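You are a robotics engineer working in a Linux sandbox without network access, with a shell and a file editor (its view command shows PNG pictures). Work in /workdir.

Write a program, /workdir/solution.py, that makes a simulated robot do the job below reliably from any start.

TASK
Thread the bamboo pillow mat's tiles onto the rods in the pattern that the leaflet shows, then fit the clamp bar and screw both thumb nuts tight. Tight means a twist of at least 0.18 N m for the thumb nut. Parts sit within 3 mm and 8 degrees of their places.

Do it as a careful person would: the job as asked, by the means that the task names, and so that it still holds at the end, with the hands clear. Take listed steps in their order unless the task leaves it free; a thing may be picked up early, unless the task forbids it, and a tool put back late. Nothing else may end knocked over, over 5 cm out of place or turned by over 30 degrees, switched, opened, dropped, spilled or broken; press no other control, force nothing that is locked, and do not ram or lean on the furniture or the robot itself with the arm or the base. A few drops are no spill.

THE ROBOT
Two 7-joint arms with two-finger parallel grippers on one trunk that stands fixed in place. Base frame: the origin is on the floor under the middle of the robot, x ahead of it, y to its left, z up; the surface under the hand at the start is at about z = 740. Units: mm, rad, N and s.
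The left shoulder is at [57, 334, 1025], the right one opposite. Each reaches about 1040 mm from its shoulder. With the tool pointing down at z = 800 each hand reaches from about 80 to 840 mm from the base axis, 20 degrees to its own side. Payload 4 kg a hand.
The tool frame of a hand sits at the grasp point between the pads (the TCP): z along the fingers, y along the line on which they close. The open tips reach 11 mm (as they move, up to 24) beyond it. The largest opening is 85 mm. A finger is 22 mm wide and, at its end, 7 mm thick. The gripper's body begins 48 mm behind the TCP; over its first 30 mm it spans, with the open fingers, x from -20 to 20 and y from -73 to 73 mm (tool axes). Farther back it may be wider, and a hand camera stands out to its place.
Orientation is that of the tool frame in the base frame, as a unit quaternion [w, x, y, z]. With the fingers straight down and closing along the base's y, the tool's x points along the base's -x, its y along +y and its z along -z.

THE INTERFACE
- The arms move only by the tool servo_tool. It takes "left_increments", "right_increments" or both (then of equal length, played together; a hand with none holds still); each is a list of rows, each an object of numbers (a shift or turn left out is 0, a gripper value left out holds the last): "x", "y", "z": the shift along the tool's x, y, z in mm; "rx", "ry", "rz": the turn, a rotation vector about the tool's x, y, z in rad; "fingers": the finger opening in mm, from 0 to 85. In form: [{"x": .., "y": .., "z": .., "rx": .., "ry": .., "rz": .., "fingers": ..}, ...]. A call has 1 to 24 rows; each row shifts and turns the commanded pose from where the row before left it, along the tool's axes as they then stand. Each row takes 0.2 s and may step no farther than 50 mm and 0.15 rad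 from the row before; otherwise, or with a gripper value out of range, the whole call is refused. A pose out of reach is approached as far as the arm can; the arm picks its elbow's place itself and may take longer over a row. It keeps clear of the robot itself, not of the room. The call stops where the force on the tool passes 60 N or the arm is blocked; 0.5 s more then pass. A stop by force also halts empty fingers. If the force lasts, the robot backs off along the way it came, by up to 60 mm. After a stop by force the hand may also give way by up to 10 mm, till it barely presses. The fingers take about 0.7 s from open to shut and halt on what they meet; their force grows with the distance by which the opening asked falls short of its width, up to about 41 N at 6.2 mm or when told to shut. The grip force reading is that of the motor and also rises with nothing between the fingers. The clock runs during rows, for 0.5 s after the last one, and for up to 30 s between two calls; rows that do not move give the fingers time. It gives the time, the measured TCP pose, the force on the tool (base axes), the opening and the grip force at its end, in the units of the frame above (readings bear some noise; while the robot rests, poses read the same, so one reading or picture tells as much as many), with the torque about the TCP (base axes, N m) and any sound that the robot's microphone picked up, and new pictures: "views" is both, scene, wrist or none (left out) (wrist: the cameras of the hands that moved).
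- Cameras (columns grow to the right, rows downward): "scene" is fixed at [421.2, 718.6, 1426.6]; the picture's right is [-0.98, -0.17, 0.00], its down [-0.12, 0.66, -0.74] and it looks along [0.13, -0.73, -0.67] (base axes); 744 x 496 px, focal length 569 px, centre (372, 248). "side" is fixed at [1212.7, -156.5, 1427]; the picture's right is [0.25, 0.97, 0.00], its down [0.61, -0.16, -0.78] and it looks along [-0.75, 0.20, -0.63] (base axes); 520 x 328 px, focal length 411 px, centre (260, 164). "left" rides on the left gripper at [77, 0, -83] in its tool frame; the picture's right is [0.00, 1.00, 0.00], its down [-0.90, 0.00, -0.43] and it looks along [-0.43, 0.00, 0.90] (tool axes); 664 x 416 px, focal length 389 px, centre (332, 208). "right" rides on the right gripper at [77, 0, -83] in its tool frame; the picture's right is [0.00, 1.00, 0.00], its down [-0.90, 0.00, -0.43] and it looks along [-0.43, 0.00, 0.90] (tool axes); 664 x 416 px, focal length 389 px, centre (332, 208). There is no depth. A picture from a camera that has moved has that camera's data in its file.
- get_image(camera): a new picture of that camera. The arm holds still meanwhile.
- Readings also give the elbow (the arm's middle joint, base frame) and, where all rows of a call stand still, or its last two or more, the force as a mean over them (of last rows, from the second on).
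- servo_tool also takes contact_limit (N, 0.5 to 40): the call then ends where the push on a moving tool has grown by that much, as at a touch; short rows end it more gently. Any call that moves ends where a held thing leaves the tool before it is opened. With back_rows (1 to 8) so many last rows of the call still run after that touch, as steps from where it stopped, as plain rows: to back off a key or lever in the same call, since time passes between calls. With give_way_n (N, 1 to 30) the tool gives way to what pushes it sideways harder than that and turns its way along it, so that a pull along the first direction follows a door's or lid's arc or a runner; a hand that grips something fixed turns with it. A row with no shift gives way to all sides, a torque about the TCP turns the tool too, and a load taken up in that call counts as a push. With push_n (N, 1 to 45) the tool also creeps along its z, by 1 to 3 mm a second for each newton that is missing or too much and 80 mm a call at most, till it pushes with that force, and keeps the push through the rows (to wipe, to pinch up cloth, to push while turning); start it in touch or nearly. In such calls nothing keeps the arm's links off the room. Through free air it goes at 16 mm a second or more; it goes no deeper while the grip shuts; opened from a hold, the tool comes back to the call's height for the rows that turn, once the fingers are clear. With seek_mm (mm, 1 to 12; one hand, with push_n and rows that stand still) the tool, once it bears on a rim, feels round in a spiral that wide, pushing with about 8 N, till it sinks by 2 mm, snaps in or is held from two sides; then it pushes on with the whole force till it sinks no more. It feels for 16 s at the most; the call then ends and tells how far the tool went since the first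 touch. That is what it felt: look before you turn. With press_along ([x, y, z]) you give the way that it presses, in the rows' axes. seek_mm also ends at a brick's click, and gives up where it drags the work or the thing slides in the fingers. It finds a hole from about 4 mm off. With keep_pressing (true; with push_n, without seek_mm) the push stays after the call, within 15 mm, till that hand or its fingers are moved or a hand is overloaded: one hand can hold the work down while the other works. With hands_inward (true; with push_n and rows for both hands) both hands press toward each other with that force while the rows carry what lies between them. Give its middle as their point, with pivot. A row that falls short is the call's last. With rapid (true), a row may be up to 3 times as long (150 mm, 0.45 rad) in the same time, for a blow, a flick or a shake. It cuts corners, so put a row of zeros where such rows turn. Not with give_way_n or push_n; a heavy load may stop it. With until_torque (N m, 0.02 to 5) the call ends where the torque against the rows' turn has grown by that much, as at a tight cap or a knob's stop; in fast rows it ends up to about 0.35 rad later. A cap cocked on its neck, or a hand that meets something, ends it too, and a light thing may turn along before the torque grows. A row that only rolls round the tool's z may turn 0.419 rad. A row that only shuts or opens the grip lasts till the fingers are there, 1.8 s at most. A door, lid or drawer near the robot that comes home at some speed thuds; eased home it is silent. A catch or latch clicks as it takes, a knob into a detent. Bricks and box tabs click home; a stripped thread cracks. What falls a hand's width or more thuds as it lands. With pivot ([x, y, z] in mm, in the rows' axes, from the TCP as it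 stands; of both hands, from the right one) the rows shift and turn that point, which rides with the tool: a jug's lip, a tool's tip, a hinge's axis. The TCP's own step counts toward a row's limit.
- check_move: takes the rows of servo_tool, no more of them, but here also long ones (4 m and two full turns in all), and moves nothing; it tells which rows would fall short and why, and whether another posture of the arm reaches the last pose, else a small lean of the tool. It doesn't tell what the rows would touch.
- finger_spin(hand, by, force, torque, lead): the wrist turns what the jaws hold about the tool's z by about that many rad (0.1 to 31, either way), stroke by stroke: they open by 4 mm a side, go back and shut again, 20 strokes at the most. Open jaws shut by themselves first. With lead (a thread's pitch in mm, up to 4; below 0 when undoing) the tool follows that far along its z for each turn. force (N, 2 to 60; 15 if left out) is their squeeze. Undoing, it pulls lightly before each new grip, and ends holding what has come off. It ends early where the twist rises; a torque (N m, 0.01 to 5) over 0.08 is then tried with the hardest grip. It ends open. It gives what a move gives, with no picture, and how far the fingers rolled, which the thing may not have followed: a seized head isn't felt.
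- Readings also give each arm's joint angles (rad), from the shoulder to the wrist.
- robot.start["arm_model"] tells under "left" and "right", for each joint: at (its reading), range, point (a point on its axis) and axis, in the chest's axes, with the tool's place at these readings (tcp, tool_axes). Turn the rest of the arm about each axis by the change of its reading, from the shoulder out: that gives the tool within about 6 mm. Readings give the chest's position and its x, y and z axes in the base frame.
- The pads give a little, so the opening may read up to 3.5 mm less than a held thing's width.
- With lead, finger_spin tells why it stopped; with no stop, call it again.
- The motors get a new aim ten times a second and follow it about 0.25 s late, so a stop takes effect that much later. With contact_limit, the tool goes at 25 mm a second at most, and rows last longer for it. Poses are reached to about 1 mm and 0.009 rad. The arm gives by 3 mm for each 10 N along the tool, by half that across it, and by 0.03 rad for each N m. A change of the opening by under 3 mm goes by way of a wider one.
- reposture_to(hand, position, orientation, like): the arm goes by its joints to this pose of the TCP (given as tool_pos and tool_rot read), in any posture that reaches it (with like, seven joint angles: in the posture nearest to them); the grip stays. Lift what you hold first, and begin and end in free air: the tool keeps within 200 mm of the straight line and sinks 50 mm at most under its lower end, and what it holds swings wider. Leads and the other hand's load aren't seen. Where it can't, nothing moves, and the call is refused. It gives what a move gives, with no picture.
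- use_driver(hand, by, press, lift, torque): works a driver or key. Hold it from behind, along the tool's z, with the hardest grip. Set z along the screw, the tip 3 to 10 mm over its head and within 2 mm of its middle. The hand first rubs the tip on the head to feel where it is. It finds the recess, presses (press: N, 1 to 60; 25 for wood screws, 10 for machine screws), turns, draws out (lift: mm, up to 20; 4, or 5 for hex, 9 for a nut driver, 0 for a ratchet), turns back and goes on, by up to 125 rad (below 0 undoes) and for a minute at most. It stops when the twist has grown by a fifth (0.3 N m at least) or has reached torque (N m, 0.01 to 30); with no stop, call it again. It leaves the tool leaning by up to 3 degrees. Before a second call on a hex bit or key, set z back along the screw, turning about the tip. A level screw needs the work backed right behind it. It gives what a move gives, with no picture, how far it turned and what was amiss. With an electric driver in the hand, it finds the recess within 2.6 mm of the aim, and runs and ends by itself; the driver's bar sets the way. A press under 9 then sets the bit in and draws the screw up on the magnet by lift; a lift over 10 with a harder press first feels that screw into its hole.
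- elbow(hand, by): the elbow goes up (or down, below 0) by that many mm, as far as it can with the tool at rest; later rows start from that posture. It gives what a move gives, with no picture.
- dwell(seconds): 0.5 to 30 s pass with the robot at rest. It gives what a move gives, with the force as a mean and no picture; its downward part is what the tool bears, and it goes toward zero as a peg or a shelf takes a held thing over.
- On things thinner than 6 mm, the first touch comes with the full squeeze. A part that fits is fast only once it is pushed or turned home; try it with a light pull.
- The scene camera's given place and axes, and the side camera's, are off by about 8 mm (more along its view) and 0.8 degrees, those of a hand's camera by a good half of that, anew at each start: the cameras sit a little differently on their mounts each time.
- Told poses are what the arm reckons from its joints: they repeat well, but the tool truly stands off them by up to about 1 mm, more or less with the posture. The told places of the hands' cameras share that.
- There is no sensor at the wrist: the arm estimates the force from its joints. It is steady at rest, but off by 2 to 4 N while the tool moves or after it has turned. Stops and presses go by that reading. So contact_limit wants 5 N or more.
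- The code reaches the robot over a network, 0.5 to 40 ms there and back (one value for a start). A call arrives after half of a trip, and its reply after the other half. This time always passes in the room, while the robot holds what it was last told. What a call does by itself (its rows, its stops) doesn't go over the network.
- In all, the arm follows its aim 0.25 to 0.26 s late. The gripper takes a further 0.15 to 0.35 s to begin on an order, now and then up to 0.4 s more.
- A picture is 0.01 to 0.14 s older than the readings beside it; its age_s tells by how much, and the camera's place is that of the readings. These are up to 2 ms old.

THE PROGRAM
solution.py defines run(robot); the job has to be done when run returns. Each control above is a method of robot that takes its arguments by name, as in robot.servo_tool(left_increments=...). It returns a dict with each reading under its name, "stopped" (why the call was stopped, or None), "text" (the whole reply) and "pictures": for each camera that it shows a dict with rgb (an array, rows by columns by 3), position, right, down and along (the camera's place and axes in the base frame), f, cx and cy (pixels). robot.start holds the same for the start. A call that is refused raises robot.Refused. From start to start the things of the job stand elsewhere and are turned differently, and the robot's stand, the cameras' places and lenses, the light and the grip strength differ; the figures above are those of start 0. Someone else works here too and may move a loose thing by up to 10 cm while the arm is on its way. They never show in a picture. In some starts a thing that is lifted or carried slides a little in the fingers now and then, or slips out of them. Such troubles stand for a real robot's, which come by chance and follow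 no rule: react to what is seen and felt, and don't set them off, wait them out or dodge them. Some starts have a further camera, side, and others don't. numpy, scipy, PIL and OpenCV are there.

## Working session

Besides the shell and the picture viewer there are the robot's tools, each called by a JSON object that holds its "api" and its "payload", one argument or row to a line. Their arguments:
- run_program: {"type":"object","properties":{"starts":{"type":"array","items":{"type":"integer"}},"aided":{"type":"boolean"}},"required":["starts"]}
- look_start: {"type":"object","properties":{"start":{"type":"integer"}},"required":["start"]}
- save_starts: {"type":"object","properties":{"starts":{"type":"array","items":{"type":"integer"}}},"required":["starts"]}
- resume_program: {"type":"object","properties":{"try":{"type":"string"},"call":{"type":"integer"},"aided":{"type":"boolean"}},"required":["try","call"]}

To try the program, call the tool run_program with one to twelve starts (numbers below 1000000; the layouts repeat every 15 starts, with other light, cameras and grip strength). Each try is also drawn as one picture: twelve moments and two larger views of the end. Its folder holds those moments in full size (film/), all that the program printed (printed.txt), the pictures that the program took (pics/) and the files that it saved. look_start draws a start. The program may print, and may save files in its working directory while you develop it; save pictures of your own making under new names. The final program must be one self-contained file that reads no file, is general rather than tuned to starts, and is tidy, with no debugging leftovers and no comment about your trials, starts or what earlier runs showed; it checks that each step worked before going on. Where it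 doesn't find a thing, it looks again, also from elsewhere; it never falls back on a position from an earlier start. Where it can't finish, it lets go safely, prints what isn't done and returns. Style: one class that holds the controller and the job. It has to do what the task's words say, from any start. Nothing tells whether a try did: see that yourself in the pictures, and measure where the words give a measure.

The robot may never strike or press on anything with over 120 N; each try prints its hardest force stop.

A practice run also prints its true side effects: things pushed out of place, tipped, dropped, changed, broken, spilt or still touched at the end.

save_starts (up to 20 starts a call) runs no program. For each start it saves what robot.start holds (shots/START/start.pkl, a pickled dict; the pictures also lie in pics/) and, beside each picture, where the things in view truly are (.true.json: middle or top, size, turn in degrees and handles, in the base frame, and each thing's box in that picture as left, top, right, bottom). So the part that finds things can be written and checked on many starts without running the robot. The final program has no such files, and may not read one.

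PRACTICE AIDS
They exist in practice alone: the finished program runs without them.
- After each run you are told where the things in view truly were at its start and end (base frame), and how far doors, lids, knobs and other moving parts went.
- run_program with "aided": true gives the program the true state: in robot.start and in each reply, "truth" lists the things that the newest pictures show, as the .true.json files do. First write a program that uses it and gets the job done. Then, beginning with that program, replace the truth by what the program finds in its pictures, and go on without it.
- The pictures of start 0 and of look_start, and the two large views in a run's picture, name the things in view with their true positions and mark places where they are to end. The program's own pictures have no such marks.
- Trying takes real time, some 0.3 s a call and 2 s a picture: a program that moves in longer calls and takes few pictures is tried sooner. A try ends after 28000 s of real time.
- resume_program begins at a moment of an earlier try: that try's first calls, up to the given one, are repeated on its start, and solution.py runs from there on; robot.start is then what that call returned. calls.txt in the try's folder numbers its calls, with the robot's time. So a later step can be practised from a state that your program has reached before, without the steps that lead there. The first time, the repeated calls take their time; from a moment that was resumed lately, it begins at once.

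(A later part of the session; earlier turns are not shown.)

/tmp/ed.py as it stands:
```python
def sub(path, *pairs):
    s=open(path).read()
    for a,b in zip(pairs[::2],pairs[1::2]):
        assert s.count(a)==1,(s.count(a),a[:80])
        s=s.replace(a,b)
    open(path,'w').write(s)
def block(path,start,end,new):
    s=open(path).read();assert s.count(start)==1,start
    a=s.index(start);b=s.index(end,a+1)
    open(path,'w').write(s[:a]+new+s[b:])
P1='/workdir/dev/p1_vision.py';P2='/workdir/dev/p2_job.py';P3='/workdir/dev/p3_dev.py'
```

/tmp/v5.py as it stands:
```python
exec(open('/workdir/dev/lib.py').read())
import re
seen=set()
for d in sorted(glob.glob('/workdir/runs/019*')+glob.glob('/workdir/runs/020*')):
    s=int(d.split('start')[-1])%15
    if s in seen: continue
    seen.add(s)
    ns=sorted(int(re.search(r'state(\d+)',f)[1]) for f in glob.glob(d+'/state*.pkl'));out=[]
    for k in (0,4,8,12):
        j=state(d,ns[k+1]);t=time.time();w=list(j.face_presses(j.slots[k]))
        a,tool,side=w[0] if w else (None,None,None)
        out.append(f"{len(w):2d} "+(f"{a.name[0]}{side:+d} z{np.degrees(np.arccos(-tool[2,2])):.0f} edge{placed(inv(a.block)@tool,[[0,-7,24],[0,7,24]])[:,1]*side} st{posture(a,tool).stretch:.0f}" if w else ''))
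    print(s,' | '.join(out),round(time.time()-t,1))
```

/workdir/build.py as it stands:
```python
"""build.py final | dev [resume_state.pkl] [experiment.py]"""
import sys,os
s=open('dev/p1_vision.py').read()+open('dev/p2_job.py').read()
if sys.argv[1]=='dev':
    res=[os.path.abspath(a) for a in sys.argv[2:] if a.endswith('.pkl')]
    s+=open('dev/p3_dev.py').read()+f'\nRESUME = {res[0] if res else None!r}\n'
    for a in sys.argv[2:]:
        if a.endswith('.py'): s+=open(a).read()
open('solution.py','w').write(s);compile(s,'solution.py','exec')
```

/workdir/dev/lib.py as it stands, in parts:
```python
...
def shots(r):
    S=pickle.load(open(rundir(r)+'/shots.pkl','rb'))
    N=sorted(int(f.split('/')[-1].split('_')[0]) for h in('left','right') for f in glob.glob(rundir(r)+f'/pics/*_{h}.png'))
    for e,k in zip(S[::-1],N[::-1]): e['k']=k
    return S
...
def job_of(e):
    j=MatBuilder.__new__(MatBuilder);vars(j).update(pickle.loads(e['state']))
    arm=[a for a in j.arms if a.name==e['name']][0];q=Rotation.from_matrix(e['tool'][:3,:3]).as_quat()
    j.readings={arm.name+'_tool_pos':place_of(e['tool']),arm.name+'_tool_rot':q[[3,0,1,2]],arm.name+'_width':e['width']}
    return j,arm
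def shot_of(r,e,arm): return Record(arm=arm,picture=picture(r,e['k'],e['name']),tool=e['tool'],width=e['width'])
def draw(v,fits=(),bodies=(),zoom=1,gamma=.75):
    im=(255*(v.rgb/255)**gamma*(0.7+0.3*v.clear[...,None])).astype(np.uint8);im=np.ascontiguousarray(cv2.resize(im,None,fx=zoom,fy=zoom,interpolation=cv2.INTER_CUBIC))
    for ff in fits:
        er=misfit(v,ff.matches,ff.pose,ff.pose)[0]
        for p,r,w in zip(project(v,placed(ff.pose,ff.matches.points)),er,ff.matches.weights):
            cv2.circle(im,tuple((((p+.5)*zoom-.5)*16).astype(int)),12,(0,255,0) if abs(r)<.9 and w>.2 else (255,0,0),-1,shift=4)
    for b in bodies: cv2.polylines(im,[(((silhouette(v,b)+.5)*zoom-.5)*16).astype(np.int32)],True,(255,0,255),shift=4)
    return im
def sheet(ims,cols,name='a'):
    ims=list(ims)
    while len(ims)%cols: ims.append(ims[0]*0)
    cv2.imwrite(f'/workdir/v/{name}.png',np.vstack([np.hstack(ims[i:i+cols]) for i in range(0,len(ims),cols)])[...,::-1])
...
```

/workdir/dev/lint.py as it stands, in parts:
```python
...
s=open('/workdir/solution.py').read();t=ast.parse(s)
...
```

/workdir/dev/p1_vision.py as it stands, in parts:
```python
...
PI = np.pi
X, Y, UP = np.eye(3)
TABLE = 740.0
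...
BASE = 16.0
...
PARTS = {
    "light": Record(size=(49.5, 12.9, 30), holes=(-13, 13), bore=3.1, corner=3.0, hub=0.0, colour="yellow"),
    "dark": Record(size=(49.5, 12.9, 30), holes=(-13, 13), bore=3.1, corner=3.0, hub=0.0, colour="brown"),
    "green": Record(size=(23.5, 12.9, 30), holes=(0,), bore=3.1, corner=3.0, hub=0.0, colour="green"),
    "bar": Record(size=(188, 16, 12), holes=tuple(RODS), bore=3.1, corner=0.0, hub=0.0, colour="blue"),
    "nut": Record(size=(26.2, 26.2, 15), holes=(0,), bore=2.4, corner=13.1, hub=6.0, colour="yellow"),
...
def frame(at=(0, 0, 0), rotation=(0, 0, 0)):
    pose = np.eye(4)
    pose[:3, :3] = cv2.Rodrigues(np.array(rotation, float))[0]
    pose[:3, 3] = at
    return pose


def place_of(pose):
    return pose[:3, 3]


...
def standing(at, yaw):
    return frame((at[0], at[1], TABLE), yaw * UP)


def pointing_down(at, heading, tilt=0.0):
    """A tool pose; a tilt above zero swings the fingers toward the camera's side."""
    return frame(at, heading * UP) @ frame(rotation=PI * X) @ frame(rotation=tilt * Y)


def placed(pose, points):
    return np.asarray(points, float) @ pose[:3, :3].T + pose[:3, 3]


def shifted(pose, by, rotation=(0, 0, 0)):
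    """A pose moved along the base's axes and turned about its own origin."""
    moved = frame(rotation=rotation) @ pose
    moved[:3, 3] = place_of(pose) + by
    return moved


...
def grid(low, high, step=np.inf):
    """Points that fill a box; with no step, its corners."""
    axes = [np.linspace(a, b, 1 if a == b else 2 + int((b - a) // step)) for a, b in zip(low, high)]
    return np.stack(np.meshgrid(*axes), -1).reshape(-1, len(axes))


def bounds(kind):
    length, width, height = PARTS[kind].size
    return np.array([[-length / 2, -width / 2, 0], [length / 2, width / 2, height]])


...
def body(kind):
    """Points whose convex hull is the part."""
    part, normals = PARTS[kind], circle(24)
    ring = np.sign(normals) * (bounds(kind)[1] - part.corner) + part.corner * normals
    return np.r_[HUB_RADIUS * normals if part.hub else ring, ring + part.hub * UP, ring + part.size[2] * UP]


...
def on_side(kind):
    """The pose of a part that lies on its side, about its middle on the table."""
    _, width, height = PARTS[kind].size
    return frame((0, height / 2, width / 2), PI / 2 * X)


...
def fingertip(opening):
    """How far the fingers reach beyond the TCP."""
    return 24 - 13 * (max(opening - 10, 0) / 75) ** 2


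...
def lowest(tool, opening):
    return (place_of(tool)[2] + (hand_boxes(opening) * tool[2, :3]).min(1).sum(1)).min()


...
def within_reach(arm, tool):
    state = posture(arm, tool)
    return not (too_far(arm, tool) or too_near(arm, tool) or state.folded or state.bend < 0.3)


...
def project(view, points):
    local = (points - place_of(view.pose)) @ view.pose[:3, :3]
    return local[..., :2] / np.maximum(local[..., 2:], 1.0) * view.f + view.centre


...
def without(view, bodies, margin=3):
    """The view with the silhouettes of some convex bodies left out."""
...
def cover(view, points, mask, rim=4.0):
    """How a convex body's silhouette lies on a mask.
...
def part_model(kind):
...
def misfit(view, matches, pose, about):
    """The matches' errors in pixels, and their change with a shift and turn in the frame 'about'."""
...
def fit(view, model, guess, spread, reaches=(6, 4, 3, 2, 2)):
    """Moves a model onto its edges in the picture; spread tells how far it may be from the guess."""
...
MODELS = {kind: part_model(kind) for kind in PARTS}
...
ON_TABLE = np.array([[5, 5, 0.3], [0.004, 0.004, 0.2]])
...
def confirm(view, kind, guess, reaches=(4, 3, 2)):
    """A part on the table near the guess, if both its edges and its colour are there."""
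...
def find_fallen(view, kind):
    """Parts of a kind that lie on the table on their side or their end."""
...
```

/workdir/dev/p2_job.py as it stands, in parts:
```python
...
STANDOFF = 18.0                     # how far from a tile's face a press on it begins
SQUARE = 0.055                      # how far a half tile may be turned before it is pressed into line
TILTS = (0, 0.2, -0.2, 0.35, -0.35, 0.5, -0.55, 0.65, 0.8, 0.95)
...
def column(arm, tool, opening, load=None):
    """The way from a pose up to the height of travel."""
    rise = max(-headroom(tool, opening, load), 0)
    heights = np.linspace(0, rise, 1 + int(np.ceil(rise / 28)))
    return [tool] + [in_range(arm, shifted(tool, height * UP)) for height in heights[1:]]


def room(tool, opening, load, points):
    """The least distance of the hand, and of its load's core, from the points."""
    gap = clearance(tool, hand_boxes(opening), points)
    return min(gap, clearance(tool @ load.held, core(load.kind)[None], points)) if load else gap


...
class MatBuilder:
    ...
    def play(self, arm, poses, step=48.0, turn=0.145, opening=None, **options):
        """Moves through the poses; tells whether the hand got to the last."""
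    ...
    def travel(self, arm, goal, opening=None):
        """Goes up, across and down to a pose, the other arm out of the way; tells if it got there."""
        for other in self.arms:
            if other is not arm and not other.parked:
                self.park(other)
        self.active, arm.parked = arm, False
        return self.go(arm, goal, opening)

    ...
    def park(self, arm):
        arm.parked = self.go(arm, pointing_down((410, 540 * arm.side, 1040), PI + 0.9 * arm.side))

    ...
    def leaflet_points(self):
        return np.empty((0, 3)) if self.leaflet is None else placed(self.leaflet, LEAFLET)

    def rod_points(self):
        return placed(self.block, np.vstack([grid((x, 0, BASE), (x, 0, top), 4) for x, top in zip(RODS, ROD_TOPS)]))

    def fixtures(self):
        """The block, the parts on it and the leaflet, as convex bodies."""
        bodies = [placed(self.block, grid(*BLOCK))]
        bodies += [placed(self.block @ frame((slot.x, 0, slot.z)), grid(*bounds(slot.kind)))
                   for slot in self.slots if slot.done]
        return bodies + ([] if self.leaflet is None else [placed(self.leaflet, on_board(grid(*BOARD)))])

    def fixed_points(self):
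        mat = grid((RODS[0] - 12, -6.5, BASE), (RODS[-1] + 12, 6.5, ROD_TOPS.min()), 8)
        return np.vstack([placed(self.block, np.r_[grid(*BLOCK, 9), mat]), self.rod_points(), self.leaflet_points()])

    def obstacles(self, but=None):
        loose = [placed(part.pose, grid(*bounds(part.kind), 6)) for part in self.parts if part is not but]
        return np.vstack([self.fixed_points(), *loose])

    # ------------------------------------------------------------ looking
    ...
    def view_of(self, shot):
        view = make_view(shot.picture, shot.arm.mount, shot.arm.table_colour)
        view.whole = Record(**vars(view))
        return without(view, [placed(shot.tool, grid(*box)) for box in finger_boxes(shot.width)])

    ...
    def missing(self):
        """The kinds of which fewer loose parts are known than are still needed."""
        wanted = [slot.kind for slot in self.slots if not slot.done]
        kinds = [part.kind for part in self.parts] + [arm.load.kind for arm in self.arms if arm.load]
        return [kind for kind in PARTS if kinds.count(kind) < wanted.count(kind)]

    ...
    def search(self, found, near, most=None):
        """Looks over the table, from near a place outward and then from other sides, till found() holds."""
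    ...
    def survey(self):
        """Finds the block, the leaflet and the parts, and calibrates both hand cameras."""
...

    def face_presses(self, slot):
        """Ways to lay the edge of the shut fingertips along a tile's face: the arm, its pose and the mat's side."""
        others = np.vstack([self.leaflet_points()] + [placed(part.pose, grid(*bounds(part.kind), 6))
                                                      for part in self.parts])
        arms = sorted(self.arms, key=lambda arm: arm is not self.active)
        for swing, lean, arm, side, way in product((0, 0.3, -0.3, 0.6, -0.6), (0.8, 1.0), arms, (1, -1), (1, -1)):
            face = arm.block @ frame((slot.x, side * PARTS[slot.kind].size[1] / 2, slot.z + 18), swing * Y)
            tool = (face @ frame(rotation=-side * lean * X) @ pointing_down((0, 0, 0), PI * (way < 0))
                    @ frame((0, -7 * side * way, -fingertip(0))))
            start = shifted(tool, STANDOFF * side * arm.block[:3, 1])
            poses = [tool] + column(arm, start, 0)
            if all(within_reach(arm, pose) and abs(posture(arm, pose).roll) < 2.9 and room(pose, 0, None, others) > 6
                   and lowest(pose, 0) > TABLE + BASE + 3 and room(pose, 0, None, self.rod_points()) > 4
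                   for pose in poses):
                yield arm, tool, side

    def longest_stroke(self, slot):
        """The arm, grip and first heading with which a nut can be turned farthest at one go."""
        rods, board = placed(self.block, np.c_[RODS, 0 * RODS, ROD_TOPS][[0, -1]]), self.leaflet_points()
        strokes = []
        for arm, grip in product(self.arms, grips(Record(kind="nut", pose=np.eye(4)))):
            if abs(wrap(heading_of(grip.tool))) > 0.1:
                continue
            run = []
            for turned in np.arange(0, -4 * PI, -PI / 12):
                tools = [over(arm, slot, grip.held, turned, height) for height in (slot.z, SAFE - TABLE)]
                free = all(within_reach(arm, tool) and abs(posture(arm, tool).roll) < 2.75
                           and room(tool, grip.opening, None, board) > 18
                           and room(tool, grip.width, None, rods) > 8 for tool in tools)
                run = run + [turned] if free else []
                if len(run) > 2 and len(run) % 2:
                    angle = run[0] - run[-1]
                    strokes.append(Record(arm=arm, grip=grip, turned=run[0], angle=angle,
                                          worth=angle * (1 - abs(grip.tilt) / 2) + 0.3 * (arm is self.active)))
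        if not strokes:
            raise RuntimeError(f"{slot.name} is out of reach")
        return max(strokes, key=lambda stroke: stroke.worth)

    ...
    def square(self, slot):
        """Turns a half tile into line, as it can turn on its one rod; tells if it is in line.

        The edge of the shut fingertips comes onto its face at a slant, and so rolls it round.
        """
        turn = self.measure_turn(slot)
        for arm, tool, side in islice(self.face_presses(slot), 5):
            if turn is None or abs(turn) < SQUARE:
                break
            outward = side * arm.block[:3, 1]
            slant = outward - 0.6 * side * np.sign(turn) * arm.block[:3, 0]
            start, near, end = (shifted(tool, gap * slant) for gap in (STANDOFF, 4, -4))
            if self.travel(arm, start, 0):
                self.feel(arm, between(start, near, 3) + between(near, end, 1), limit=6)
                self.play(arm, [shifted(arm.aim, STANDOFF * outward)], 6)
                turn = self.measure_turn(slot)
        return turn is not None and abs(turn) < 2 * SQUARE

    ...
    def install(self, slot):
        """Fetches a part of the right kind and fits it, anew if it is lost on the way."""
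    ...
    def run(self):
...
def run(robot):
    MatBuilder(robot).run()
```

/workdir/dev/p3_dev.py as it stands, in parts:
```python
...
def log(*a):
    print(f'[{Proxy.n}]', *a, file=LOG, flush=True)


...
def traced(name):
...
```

```bash
cd /workdir && cat > /tmp/e4.py <<'EOF'
exec(open('/tmp/ed.py').read())
block(P2,'    def face_presses(self, slot):','    def longest_stroke','''    def face_presses(self, slot):
        """Ways to lay both fingertips side by side on a tile's face: the arm, its pose and the mat's side."""
        points = np.vstack([self.leaflet_points(), self.rod_points(), self.loose_points()])
        arms = sorted(self.arms, key=lambda arm: arm is not self.active)
        for swing, tilt, arm, side in product((0, 0.3, -0.3, 0.6, -0.6), (0.75, 0.9, 0.65, 1.05), arms, (1, -1)):
            face = arm.block @ frame((slot.x, side * PARTS[slot.kind].size[1] / 2, slot.z + 21), swing * Y)
            tool = face @ pointing_down((0, 0, 0), -side * PI / 2, tilt) @ frame((-11, 0, -fingertip(TIPS_APART)))
            poses = [tool] + column(arm, shifted(tool, STANDOFF * side * arm.block[:3, 1]), TIPS_APART)
            if all(within_reach(arm, pose) and lowest(pose, TIPS_APART) > TABLE + BASE + 2
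                   and room(pose, TIPS_APART, None, points) > 4 for pose in poses):
                yield arm, tool, side

''')
sub(P2,'''    def obstacles(self, but=None):
        loose = [placed(part.pose, grid(*bounds(part.kind), 6)) for part in self.parts if part is not but]
        return np.vstack([self.fixed_points(), *loose])
''','''    def loose_points(self, but=None):
        return np.vstack([np.empty((0, 3))] + [placed(part.pose, grid(*bounds(part.kind), 6))
                                               for part in self.parts if part is not but])

    def obstacles(self, but=None):
        return np.r_[self.fixed_points(), self.loose_points(but)]
''',
'if self.travel(arm, start, 0):','if self.travel(arm, start, TIPS_APART):',
'''        The edge of the shut fingertips comes onto its face at a slant, and so rolls it round.
''','''        The fingertips come onto its face at a slant, and so roll it round till it lies flat on both.
''',
'''SQUARE = 0.055 ''','''TIPS_APART = 6.0                    # the fingers' opening for that press
SQUARE = 0.055 ''')
EOF
python3 /tmp/e4.py && sed -i 's/\[\[0,-7,24\],\[0,7,24\]\]/[[11,-10,24],[11,10,24]]/; s/st{posture(a,tool).stretch:.0f}/st{posture(a,tool).stretch:.0f} r{posture(a,tool).roll:.1f}/; s/ edge{placed[^}]*}//' /tmp/v5.py && python3 /tmp/v5.py
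```

```text
4  8 l-1 z43 st442 r-2.5 | 16 r-1 z43 st517 r2.2 | 18 l-1 z43 st443 r-2.3 | 20 r-1 z43 st522 r2.0 1.6
7  8 r+1 z43 st583 r2.0 | 17 r+1 z43 st457 r2.3 | 16 r+1 z43 st585 r1.9 | 18 r+1 z43 st464 r2.1 1.7
10 10 l-1 z37 st461 r-2.2 | 16 r-1 z43 st513 r2.2 | 20 r-1 z43 st377 r2.5 | 19 r-1 z43 st518 r2.1 1.6
11 20 r+1 z43 st368 r-2.7 | 36 r+1 z43 st524 r-2.2 | 39 r+1 z43 st371 r-2.5 | 40 l-1 z43 st344 r2.5 1.0
12  9 l-1 z43 st527 r-2.1 | 15 r-1 z43 st588 r1.8 | 18 l-1 z43 st529 r-1.9 | 19 r-1 z43 st594 r1.7 2.1
13  5 l-1 z43 st659 r-1.8 | 17 l-1 z43 st517 r-2.2 | 11 l-1 z43 st661 r-1.7 | 19 l-1 z43 st523 r-2.0 1.5
14  3 l-1 z46 st681 r-1.9 | 15 l-1 z43 st607 r-1.8 |  7 l-1 z46 st681 r-1.8 | 18 l-1 z43 st611 r-1.7 2.0
3 20 l-1 z43 st446 r2.5 | 32 r+1 z43 st645 r-1.9 | 40 l-1 z43 st448 r2.2 | 33 l-1 z43 st591 r1.7 1.5
0  9 r-1 z37 st417 r2.4 | 16 r-1 z43 st546 r2.1 | 19 r-1 z43 st407 r2.4 | 18 r-1 z43 st552 r2.0 1.5
1  8 l-1 z43 st517 r-2.3 | 18 r-1 z43 st432 r2.4 | 18 l-1 z43 st519 r-2.1 | 20 r-1 z43 st439 r2.2 1.4
2 20 r-1 z43 st512 r-2.2 | 37 r+1 z43 st649 r2.8 | 36 l+1 z43 st577 r1.9 | 36 l+1 z43 st431 r2.2 0.9
5  8 l-1 z43 st516 r-2.3 | 18 r-1 z43 st447 r2.4 | 18 l-1 z43 st519 r-2.1 | 20 l-1 z43 st392 r-2.3 1.5
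6 19 l+1 z43 st676 r-2.2 | 13 r+1 z43 st692 r-1.3 | 35 l+1 z43 st677 r-2.2 | 13 r+1 z43 st697 r-1.3 2.1
8  8 l-1 z43 st493 r-2.3 | 15 r-1 z43 st497 r2.2 | 17 l-1 z43 st495 r-2.1 | 20 r-1 z43 st502 r2.0 1.7
9  8 l-1 z43 st516 r-2.2 | 17 r-1 z43 st550 r2.0 | 18 l-1 z43 st519 r-2.0 | 20 r-1 z43 st556 r1.8 2.1
```

```bash
cd /workdir && grep -n "def face_presses\|def square\|def measure_turn\|TIPS_APART =\|last_seen" dev/p2_job.py && cat > dev/e8.py <<'EOF'


START = int(os.getcwd().split('start')[-1]) if 'start' in os.getcwd() else 0
RNG = np.random.default_rng(START)
TEST = 150 <= START < 200
LIMIT = 1500 if TEST else 9000
for _name in ('measure_turn', 'square'):
    setattr(Dev, _name, traced(_name))


class Twister(Dev):
    def let_go(self, arm):
        if arm.load.kind == 'green' and norm(place_of(inv(self.block) @ arm.aim)[1]) < 10:
            turn = RNG.choice([-1, 1]) * RNG.choice([0.12, 0.2, 0.35, 0.8])
            centre = place_of(arm.aim @ arm.load.held)
            self.play(arm, [frame(centre, k * turn / 8 * UP) @ frame(-centre) @ arm.aim for k in range(1, 9)])
            log('  TWIST x ->', round(turn, 2))
        super().let_go(arm)


def experiment(job):
    log('start', START)
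    if TEST:
        job.__class__ = Twister
        job.survey()
        job.search(lambda: job.leaflet is not None and not job.missing(), place_of(job.block))
        for slot in job.slots[:5]:
            job.install(slot)
        log('askew', [s.name for s in job.askew])
        job.park(job.active)
    else:
        job.run()
EOF
python3 build.py final && python3 dev/lint.py && python3 build.py dev dev/e8.py
```

```text
9:TIPS_APART = 6.0                    # the fingers' opening for that press
190:        self.last_seen = None     # where the part that is being fetched last was
253:            self.last_seen = place_of(arm.aim)
642:    def face_presses(self, slot):
839:    def measure_turn(self, slot):
851:    def square(self, slot):
999:            spot = self.last_seen = middle_of(plan.part)
1009:            if not self.search(lambda: slot.kind not in self.missing(), self.last_seen, 10):
1700 lines; longest 118
unused ['__init__']
undefined set()
self? set()
[(1690, '            print(f"Stopped: {trouble}.")'), (1696, '        print("Not done: " + ", ".join(left) + "." if left else "The mat is built and both nuts are tight.")')]
```

{"api": "run_program", "payload": {
  "starts": [156,154,179,161]
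}}

```text
start 156: the program ran to its end; ended at 242 s after 109 calls; force stops 0; side effects: none; picture: runs/021_start156/film.png
truly, at the start (base frame, mm): threading block middle [726.0, 104.0, 820.0], turned 163.0 degrees; bamboo tile middle [584.0, -177.0, 755.0], turned -137.0 degrees; bamboo tile middle [596.0, 3.0, 755.0], turned 10.0 degrees; bamboo tile middle [832.0, 297.0, 755.0], turned 34.0 degrees; half tile middle [608.0, -93.0, 755.0], turned -67.0 degrees; bamboo tile middle [680.0, 229.0, 755.0], turned 142.0 degrees; bamboo tile middle [761.0, 251.0, 755.0], turned -171.0 degrees; bamboo tile middle [702.0, -140.0, 755.0], turned -7.0 degrees; half tile middle [563.0, 388.0, 755.0], turned 25.0 degrees; bamboo tile middle [460.0, 309.0, 755.0], turned 99.0 degrees; bamboo tile middle [795.0, -74.0, 755.0], turned 90.0 degrees; bamboo tile middle [706.0, -2.0, 755.0], turned 175.0 degrees; half tile middle [498.0, -103.0, 755.0], turned -8.0 degrees; bamboo tile middle [531.0, -46.0, 755.0], turned -3.0 degrees; bamboo tile middle [722.0, -82.0, 755.0], turned -71.0 degrees; bamboo tile middle [497.0, 222.0, 755.0], turned -158.0 degrees
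truly, at the end (base frame, mm): threading block middle [726.0, 104.0, 820.0], turned 163.0 degrees; bamboo tile middle [584.0, -177.0, 755.0], turned -137.0 degrees; bamboo tile middle [596.0, 3.0, 755.0], turned 10.0 degrees; bamboo tile middle [832.0, 297.0, 755.0], turned 34.0 degrees; half tile middle [608.0, -93.0, 755.0], turned -67.0 degrees; bamboo tile middle [680.0, 229.0, 755.0], turned 142.0 degrees; bamboo tile middle [739.0, 100.0, 771.0], turned 163.0 degrees; bamboo tile middle [702.0, -140.0, 755.0], turned -7.0 degrees; half tile middle [800.0, 82.0, 801.0], turned -17.0 degrees; bamboo tile middle [689.0, 115.0, 771.0], turned 163.0 degrees; bamboo tile middle [795.0, -74.0, 755.0], turned 90.0 degrees; bamboo tile middle [788.0, 85.0, 771.0], turned 163.0 degrees; half tile middle [498.0, -103.0, 755.0], turned -8.0 degrees; bamboo tile middle [531.0, -46.0, 755.0], turned -3.0 degrees; bamboo tile middle [722.0, -82.0, 755.0], turned -71.0 degrees; bamboo tile middle [497.0, 222.0, 755.0], turned -158.0 degrees

start 154: the program ran to its end; ended at 267 s after 115 calls; force stops 0; side effects: none; picture: runs/021_start154/film.png
truly, at the start (base frame, mm): threading block middle [550.0, 45.0, 820.0], turned -90.0 degrees; bamboo tile middle [464.0, 37.0, 755.0], turned 45.0 degrees; bamboo tile middle [662.0, -268.0, 755.0], turned -121.0 degrees; bamboo tile middle [674.0, 316.0, 755.0], turned -19.0 degrees; half tile middle [343.0, -183.0, 755.0], turned -105.0 degrees; bamboo tile middle [529.0, 269.0, 755.0], turned 53.0 degrees; bamboo tile middle [469.0, 374.0, 755.0], turned -74.0 degrees; bamboo tile middle [540.0, -263.0, 755.0], turned 146.0 degrees; half tile middle [472.0, 299.0, 755.0], turned -8.0 degrees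; bamboo tile middle [669.0, 250.0, 755.0], turned 72.0 degrees; bamboo tile middle [592.0, -168.0, 755.0], turned -145.0 degrees; bamboo tile middle [415.0, -103.0, 755.0], turned 70.0 degrees; half tile middle [485.0, -159.0, 755.0], turned -155.0 degrees; bamboo tile middle [631.0, 198.0, 755.0], turned -178.0 degrees; bamboo tile middle [433.0, -22.0, 755.0], turned 141.0 degrees; bamboo tile middle [833.0, 288.0, 755.0], turned 15.0 degrees
truly, at the end (base frame, mm): threading block middle [550.0, 45.0, 820.0], turned -90.0 degrees; bamboo tile middle [464.0, 37.0, 755.0], turned 45.0 degrees; bamboo tile middle [662.0, -268.0, 755.0], turned -121.0 degrees; bamboo tile middle [549.0, 110.0, 771.0], turned -90.0 degrees; half tile middle [343.0, -183.0, 755.0], turned -105.0 degrees; bamboo tile middle [529.0, 269.0, 755.0], turned 53.0 degrees; bamboo tile middle [550.0, 59.0, 771.0], turned -90.0 degrees; bamboo tile middle [540.0, -263.0, 755.0], turned 146.0 degrees; half tile middle [551.0, -34.0, 771.0], turned -90.0 degrees; bamboo tile middle [669.0, 250.0, 755.0], turned 72.0 degrees; bamboo tile middle [592.0, -168.0, 755.0], turned -145.0 degrees; bamboo tile middle [415.0, -103.0, 755.0], turned 70.0 degrees; half tile middle [485.0, -159.0, 755.0], turned -155.0 degrees; bamboo tile middle [550.0, 7.0, 771.0], turned 90.0 degrees; bamboo tile middle [433.0, -22.0, 755.0], turned 141.0 degrees; bamboo tile middle [833.0, 288.0, 755.0], turned 15.0 degrees

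start 179: the program ran to its end; ended at 270 s after 117 calls; force stops 0; side effects: none; picture: runs/021_start179/film.png
truly, at the start (base frame, mm): threading block middle [648.0, -240.0, 820.0], turned -88.0 degrees; bamboo tile middle [747.0, -467.0, 755.0], turned -72.0 degrees; bamboo tile middle [523.0, -217.0, 755.0], turned 126.0 degrees; bamboo tile middle [616.0, -41.0, 755.0], turned 38.0 degrees; half tile middle [696.0, -87.0, 755.0], turned 74.0 degrees; bamboo tile middle [628.0, -93.0, 755.0], turned -168.0 degrees; bamboo tile middle [670.0, -27.0, 755.0], turned 89.0 degrees; bamboo tile middle [872.0, -363.0, 755.0], turned -20.0 degrees; half tile middle [601.0, 115.0, 755.0], turned 137.0 degrees; bamboo tile middle [436.0, 125.0, 755.0], turned 35.0 degrees; bamboo tile middle [528.0, -424.0, 755.0], turned -16.0 degrees; bamboo tile middle [817.0, -58.0, 755.0], turned 71.0 degrees; half tile middle [587.0, -488.0, 755.0], turned 68.0 degrees; bamboo tile middle [541.0, 63.0, 755.0], turned 13.0 degrees; bamboo tile middle [802.0, -267.0, 755.0], turned 53.0 degrees; bamboo tile middle [783.0, 145.0, 755.0], turned 115.0 degrees
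truly, at the end (base frame, mm): threading block middle [648.0, -240.0, 820.0], turned -88.0 degrees; bamboo tile middle [747.0, -467.0, 755.0], turned -72.0 degrees; bamboo tile middle [523.0, -217.0, 755.0], turned 126.0 degrees; bamboo tile middle [646.0, -175.0, 771.0], turned 92.0 degrees; half tile middle [651.0, -319.0, 771.0], turned 92.0 degrees; bamboo tile middle [628.0, -93.0, 755.0], turned -168.0 degrees; bamboo tile middle [670.0, -27.0, 755.0], turned 89.0 degrees; bamboo tile middle [872.0, -363.0, 755.0], turned -20.0 degrees; half tile middle [601.0, 115.0, 755.0], turned 137.0 degrees; bamboo tile middle [436.0, 125.0, 755.0], turned 35.0 degrees; bamboo tile middle [647.0, -227.0, 771.0], turned 92.0 degrees; bamboo tile middle [817.0, -58.0, 755.0], turned 71.0 degrees; half tile middle [647.0, -161.0, 801.0], turned 92.0 degrees; bamboo tile middle [649.0, -280.0, 771.0], turned 90.0 degrees; bamboo tile middle [802.0, -267.0, 755.0], turned 53.0 degrees; bamboo tile middle [783.0, 145.0, 755.0], turned 115.0 degrees

start 161: the program ran to its end; ended at 262 s after 117 calls; force stops 0; side effects: none; picture: runs/021_start161/film.png
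truly, at the start (base frame, mm): threading block middle [403.0, 28.0, 820.0], turned -159.0 degrees; bamboo tile middle [674.0, 81.0, 755.0], turned 5.0 degrees; bamboo tile middle [445.0, -245.0, 755.0], turned 42.0 degrees; bamboo tile middle [603.0, 263.0, 755.0], turned 49.0 degrees; half tile middle [578.0, -7.0, 755.0], turned -127.0 degrees; bamboo tile middle [408.0, 204.0, 755.0], turned 122.0 degrees; bamboo tile middle [447.0, 382.0, 755.0], turned -88.0 degrees; bamboo tile middle [619.0, -218.0, 755.0], turned -139.0 degrees; half tile middle [385.0, 361.0, 755.0], turned 145.0 degrees; bamboo tile middle [727.0, 410.0, 755.0], turned -79.0 degrees; bamboo tile middle [779.0, -125.0, 755.0], turned 115.0 degrees; bamboo tile middle [801.0, -200.0, 755.0], turned 103.0 degrees; half tile middle [569.0, -55.0, 755.0], turned -179.0 degrees; bamboo tile middle [412.0, 146.0, 755.0], turned 156.0 degrees; bamboo tile middle [597.0, 44.0, 755.0], turned -145.0 degrees; bamboo tile middle [704.0, -67.0, 755.0], turned -172.0 degrees
truly, at the end (base frame, mm): threading block middle [403.0, 28.0, 820.0], turned -159.0 degrees; bamboo tile middle [674.0, 81.0, 755.0], turned 5.0 degrees; bamboo tile middle [414.0, 32.0, 771.0], turned 21.0 degrees; bamboo tile middle [603.0, 263.0, 755.0], turned 49.0 degrees; half tile middle [475.0, 56.0, 801.0], turned -159.0 degrees; bamboo tile middle [408.0, 204.0, 755.0], turned 122.0 degrees; bamboo tile middle [447.0, 382.0, 755.0], turned -88.0 degrees; bamboo tile middle [463.0, 51.0, 771.0], turned -157.0 degrees; half tile middle [328.0, 1.0, 771.0], turned -160.0 degrees; bamboo tile middle [727.0, 410.0, 755.0], turned -79.0 degrees; bamboo tile middle [779.0, -125.0, 755.0], turned 115.0 degrees; bamboo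 tile middle [801.0, -200.0, 755.0], turned 103.0 degrees; half tile middle [569.0, -55.0, 755.0], turned -179.0 degrees; bamboo tile middle [412.0, 146.0, 755.0], turned 156.0 degrees; bamboo tile middle [366.0, 15.0, 771.0], turned -159.0 degrees; bamboo tile middle [704.0, -67.0, 755.0], turned -172.0 degrees
```

```bash
cd /workdir && for d in runs/021*; do echo "## $d"; grep -h "TWIST\|measure_turn\|square\|touch\|askew\| off \|Error" $d/log.txt | cut -c1-170; grep -h "^\[.*parts " $d/log.txt | python3 -c "
import sys,re
l=sys.stdin.read();s=[float(x) for x in re.findall(r'>(\d\.\d)',l)];print('parts',len(s),'min score',min(s))"; done
```

```text
## runs/021_start154
[43]   TWIST x -> -0.35
[47]   measure_turn green:tile 4 of row 1 -> -0.36 
[49]    off left True <503.1 -24.0 786.5 y0.3> [ 1.   0.  -0.6] [-1.5  0.9  1.4] [1.52, 0.997, 0.817, 1.963, -0.37, -0.012, -0.759]
[50]    touch <520.3 -35.7 788.4 y0.2> goal <524.2 -37.2 787.1 y0.1> F [-0.7, 0.5, -2.0] w 5.5
[52]   measure_turn green:tile 4 of row 1 -> 0.00 
[52]   square green:tile 4 of row 1 -> True 
[100]    touch <550.4 121.9 939.4 y-90.0> goal <550.3 121.4 930.0 y-90.0> F [0.3, -0.4, 2.5] w 12.8
[101]    extra servo_tool {'the left tool went since the first touch': [-0.6, 0.2, -79.9]}
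[101]    off left False <549.9 122.1 859.3 y-90.2> [ -0.5   0.2 -80.1] [ 0.   0.  -2.8] [0.482, 0.7, 0.136, 1.475, -0.101, 0.969, 1.251]
[103]   TWIST x -> 0.35
[107]   measure_turn green:tile 1 of row 2 -> 0.33 
[109]    off right True <499.9 112.1 947.4 y-0.1> [-2.1  0.2  2.3] [ 0.7 -3.6  0.2] [1.662, 0.808, 0.991, 1.618, -0.063, 0.536, -0.965]
[111]    touch <519.9 125.0 817.0 y-0.2> goal <524.0 125.0 817.1 y-0.1> F [-0.6, -1.9, 2.8] w 6.0
[113]   measure_turn green:tile 1 of row 2 -> 0.00 
[113]   square green:tile 1 of row 2 -> True 
[113] askew []
parts 19 min score 1.7
## runs/021_start156
[42]   TWIST x -> 0.12
[46]   measure_turn green:tile 4 of row 1 -> 0.11 
[49]    off left True <641.8 99.1 788.0 y72.8> [-0.8 -3.2  0.9] [-3.7 -2.2 -0.9] [0.67, 1.237, -0.063, 0.826, 0.744, 1.468, -2.201]
[50]    off left True <636.3 85.1 787.6 y72.9> [-0.1  3.2 -0.4] [ 3.9 -0.9  2.9] [0.695, 1.258, -0.061, 0.78, 0.733, 1.503, -2.199]
[51]   measure_turn green:tile 4 of row 1 -> -0.00 
[51]   square green:tile 4 of row 1 -> True 
[98]   TWIST x -> -0.12
[102]   measure_turn green:tile 1 of row 2 -> -0.15 
[106]    touch <795.1 51.4 817.4 y72.8> goal <796.0 54.7 817.1 y72.7> F [-1.2, -0.3, -0.7] w 6.1
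[108]   measure_turn green:tile 1 of row 2 -> -0.01 
[108]   square green:tile 1 of row 2 -> True 
[108] askew []
parts 19 min score 1.6
## runs/021_start161
[43]   TWIST x -> 0.2
[47]   measure_turn green:tile 4 of row 1 -> 0.22 
[51]    touch <338.9 -27.8 787.2 y110.3> goal <336.7 -24.4 787.1 y110.3> F [2.1, -1.8, -3.4] w 6.1
[53]   measure_turn green:tile 4 of row 1 -> -0.02 
[53]   square green:tile 4 of row 1 -> True 
[91]    touch <367.7 15.2 929.3 y21.0> goal <366.8 14.2 917.7 y21.1> F [1.3, 0.8, 2.2] w 12.8
[92]    extra servo_tool {'the right tool went since the first touch': [-2.2, -1.1, -79.7]}
[92]    off right False <365.5 14.1 849.6 y20.9> [ -2.2  -1.1 -79.7] [12.3 10.4 -1.9] [0.916, 0.579, 0.122, 1.758, -0.11, 0.805, -0.374]
[107]   TWIST x -> 0.35
[111]   measure_turn green:tile 1 of row 2 -> 0.34 
[114]    off right True <483.6 26.8 817.7 y110.3> [ 1.9 -2.8  0.6] [-1.3  1.5  0.3] [-0.042, 0.998, -0.616, 1.564, -0.365, 0.733, 1.874]
[116]   measure_turn green:tile 1 of row 2 -> 0.00 
[116]   square green:tile 1 of row 2 -> True 
[116] askew []
parts 19 min score 1.7
## runs/021_start179
[43]   TWIST x -> 0.8
[47]   measure_turn green:tile 4 of row 1 -> 0.79 
[51]    touch <620.2 -314.2 787.0 y17.1> goal <622.8 -313.5 786.6 y17.2> F [-3.2, -1.3, 0.1] w 6.0
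[53]   measure_turn green:tile 4 of row 1 -> -0.01 
[53]   square green:tile 4 of row 1 -> True 
[88]    touch <648.2 -277.8 886.3 y91.6> goal <648.3 -277.6 846.6 y91.7> F [1.4, -1.1, -1.2] w 12.7
[103]   TWIST x -> -0.8
[109]   measure_turn green:tile 1 of row 2 -> -0.83 
[115]   measure_turn green:tile 1 of row 2 -> -0.00 
[115]   square green:tile 1 of row 2 -> True 
[115] askew []
parts 19 min score 1.7
```

```bash
cd /workdir && cat > /tmp/v6.py <<'EOF'
exec(open('/workdir/dev/lib.py').read())
R='020_start36';S=shots(R)
for e in S:
    if not 350<e['n']<420: continue
    j,arm=job_of(e);v=j.view_of(shot_of(R,e,arm))
    bars=[p for p in j.parts if p.kind=='bar']
    if e['tag']=='pick':
        g=shifted(bars[0].pose,0*UP);g=shifted(g,(TABLE-placed(g,body('bar'))[:,2].min())*UP)
        f=fit(v,MODELS['bar'],g,(ON_TABLE@abs(g[:3,:3])).ravel(),(10,7,5,3,2));er=misfit(v,f.matches,f.pose,f.pose)[0]
        c=confirm(v,'bar',bars[0].pose,(10,7,5,3,2))
        print(e['n'],'pick',round(f.score,2),place_of(f.pose),c and round(c.score,2),'err',np.percentile(er,[10,25,50,75,90]))
    else:
        print(e['n'],[(place_of(p.pose),round(p.score,2)) for p in find_fallen(without(v,j.fixtures()),'bar')], cover(v,placed(standing((482.9,144.9),np.radians(158.9))@frame((0,0,8),PI/2*X),body('bar')),v.masks['blue'])[0].__round__(2))
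EOF
python3 /tmp/v6.py; grep -h "plan -> {part={kind=bar" runs/01[4-9]*/log.txt | grep "width=12 " | wc -l; grep -h -A3 "plan -> {part={kind=bar.*width=12 " runs/01[4-9]*/log.txt | grep " load " | cut -c1-120 | head
```

```text
353 [] 1.0
355 [] 1.0
357 [] 0.0
359 [] 0.09
361 [] 0.67
363 [(array([473.7, 151.4, 748. ]), np.float64(1.43))] 1.0
365 [] 0.34
367 [] 0.04
369 [] 1.0
372 [] 0.0
374 [] 0.63
376 [] 0.0
379 [] 0.0
381 [] 0.0
383 [(array([482.9, 144.9, 748. ]), np.float64(1.43))] 0.89
386 pick 0.53 [477.6 147.8 748.5] 1.34 err [-2.4 -1.8 -0.4 -0.2 -0.1]
393 pick 0.46 [476.9 145.3 748.5] None err [-1.8 -1.5 -1.  -0.5 -0.2]
400 pick 0.54 [476.9 145.2 748.6] 1.38 err [-2.2 -1.6 -0.6 -0.4 -0.3]
407 pick 0.54 [489.5 140.6 748.7] 1.29 err [-1.9 -1.6 -0.8 -0.5 -0.4]
414 pick 0.49 [488.  140.8 748.8] None err [-2.  -1.7 -0.6 -0.4 -0.2]
1
[513]   load True score 0.76 0.88 moved [0.  1.5 0.5] [ 1.  6. 16.] y -5.5 w 12.9
```

```bash
cd /workdir && cat > /tmp/v7.py <<'EOF'
exec(open('/workdir/dev/lib.py').read())
R='020_start36';S=shots(R)
V={}
for e in S:
    if e['n'] in (353,355,363,369,383,386,393):
        j,arm=job_of(e);V[e['n']]=without(j.view_of(shot_of(R,e,arm)),j.fixtures())
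ims=[]
for n in (353,355,363,369,383,386):
    v=V[n];g=standing((478,148),np.radians(158.9))@on_side('bar')
    f=fit(v,MODELS['bar'],g,(ON_TABLE@abs(g[:3,:3])).ravel(),(10,7,5,3,2))
    print(n,round(f.score,2),place_of(f.pose),cover(v,placed(f.pose,body('bar')),v.masks['blue']))
    c=project(v,place_of(f.pose));im=draw(v,fits=[f],zoom=2)
    im=cv2.getRectSubPix(im,(600,460),tuple(map(float,2*c)));cv2.putText(im,str(n),(5,20),0,.6,(255,0,0),2);ims.append(im)
sheet(ims,2)
for w,h in product((15,16,17),(12,13,14,15)):
    PARTS['bar'].size=(188,w,h);M=part_model('bar');out=[]
    for n,v in V.items():
        g=standing((478,148),np.radians(158.9))@on_side('bar')
        out.append(fit(v,M,g,(ON_TABLE@abs(g[:3,:3])).ravel(),(10,7,5,3,2)).score)
    print(w,h,(100*np.array(out)).round())
EOF
python3 /tmp/v7.py
```

```text
353 0.6 [478.5 147.4 748.3] (1.0, np.float64(0.9483710165568809), np.float64(0.006881564650488953))
355 0.84 [480.5 147.4 748.2] (1.0, np.float64(0.9936998854524628), np.float64(0.099721059972106))
363 0.83 [479.1 149.1 748. ] (1.0, np.float64(0.9927611168562565), np.float64(0.14646187602852442))
369 0.76 [478.9 147.6 748.1] (1.0, np.float64(0.9915137162028814), np.float64(0.17376064096144217))
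383 0.6 [478.2 146.8 748. ] (0.8444578145953374, np.float64(0.9780352401641322), np.float64(0.014946286781877626))
386 0.17 [473.5 140.6 748. ] (0.9721361503813499, np.float64(0.43188432157148055), np.float64(0.5693788937134227))
15 12 [51. 46. 79. 74. 58. 18. 46.]
15 13 [ 73.  97.  90.  93.  65.  21. 100.]
15 14 [69. 93. 87. 83. 47.  8. 56.]
15 15 [56. 73. 67. 45. 46. 11. 36.]
16 12 [60. 84. 83. 76. 60. 17. 51.]
16 13 [ 74.  98.  91.  93.  62.  16. 100.]
16 14 [60. 85. 83. 79. 44. 11. 53.]
16 15 [58. 69. 64. 42. 45. 11. 38.]
17 12 [56. 88. 86. 78. 59. 17. 55.]
17 13 [75. 98. 90. 91. 64. 12. 99.]
17 14 [54. 81. 78. 73. 42. 11. 53.]
17 15 [57. 51. 58. 35. 45. 11. 39.]
```

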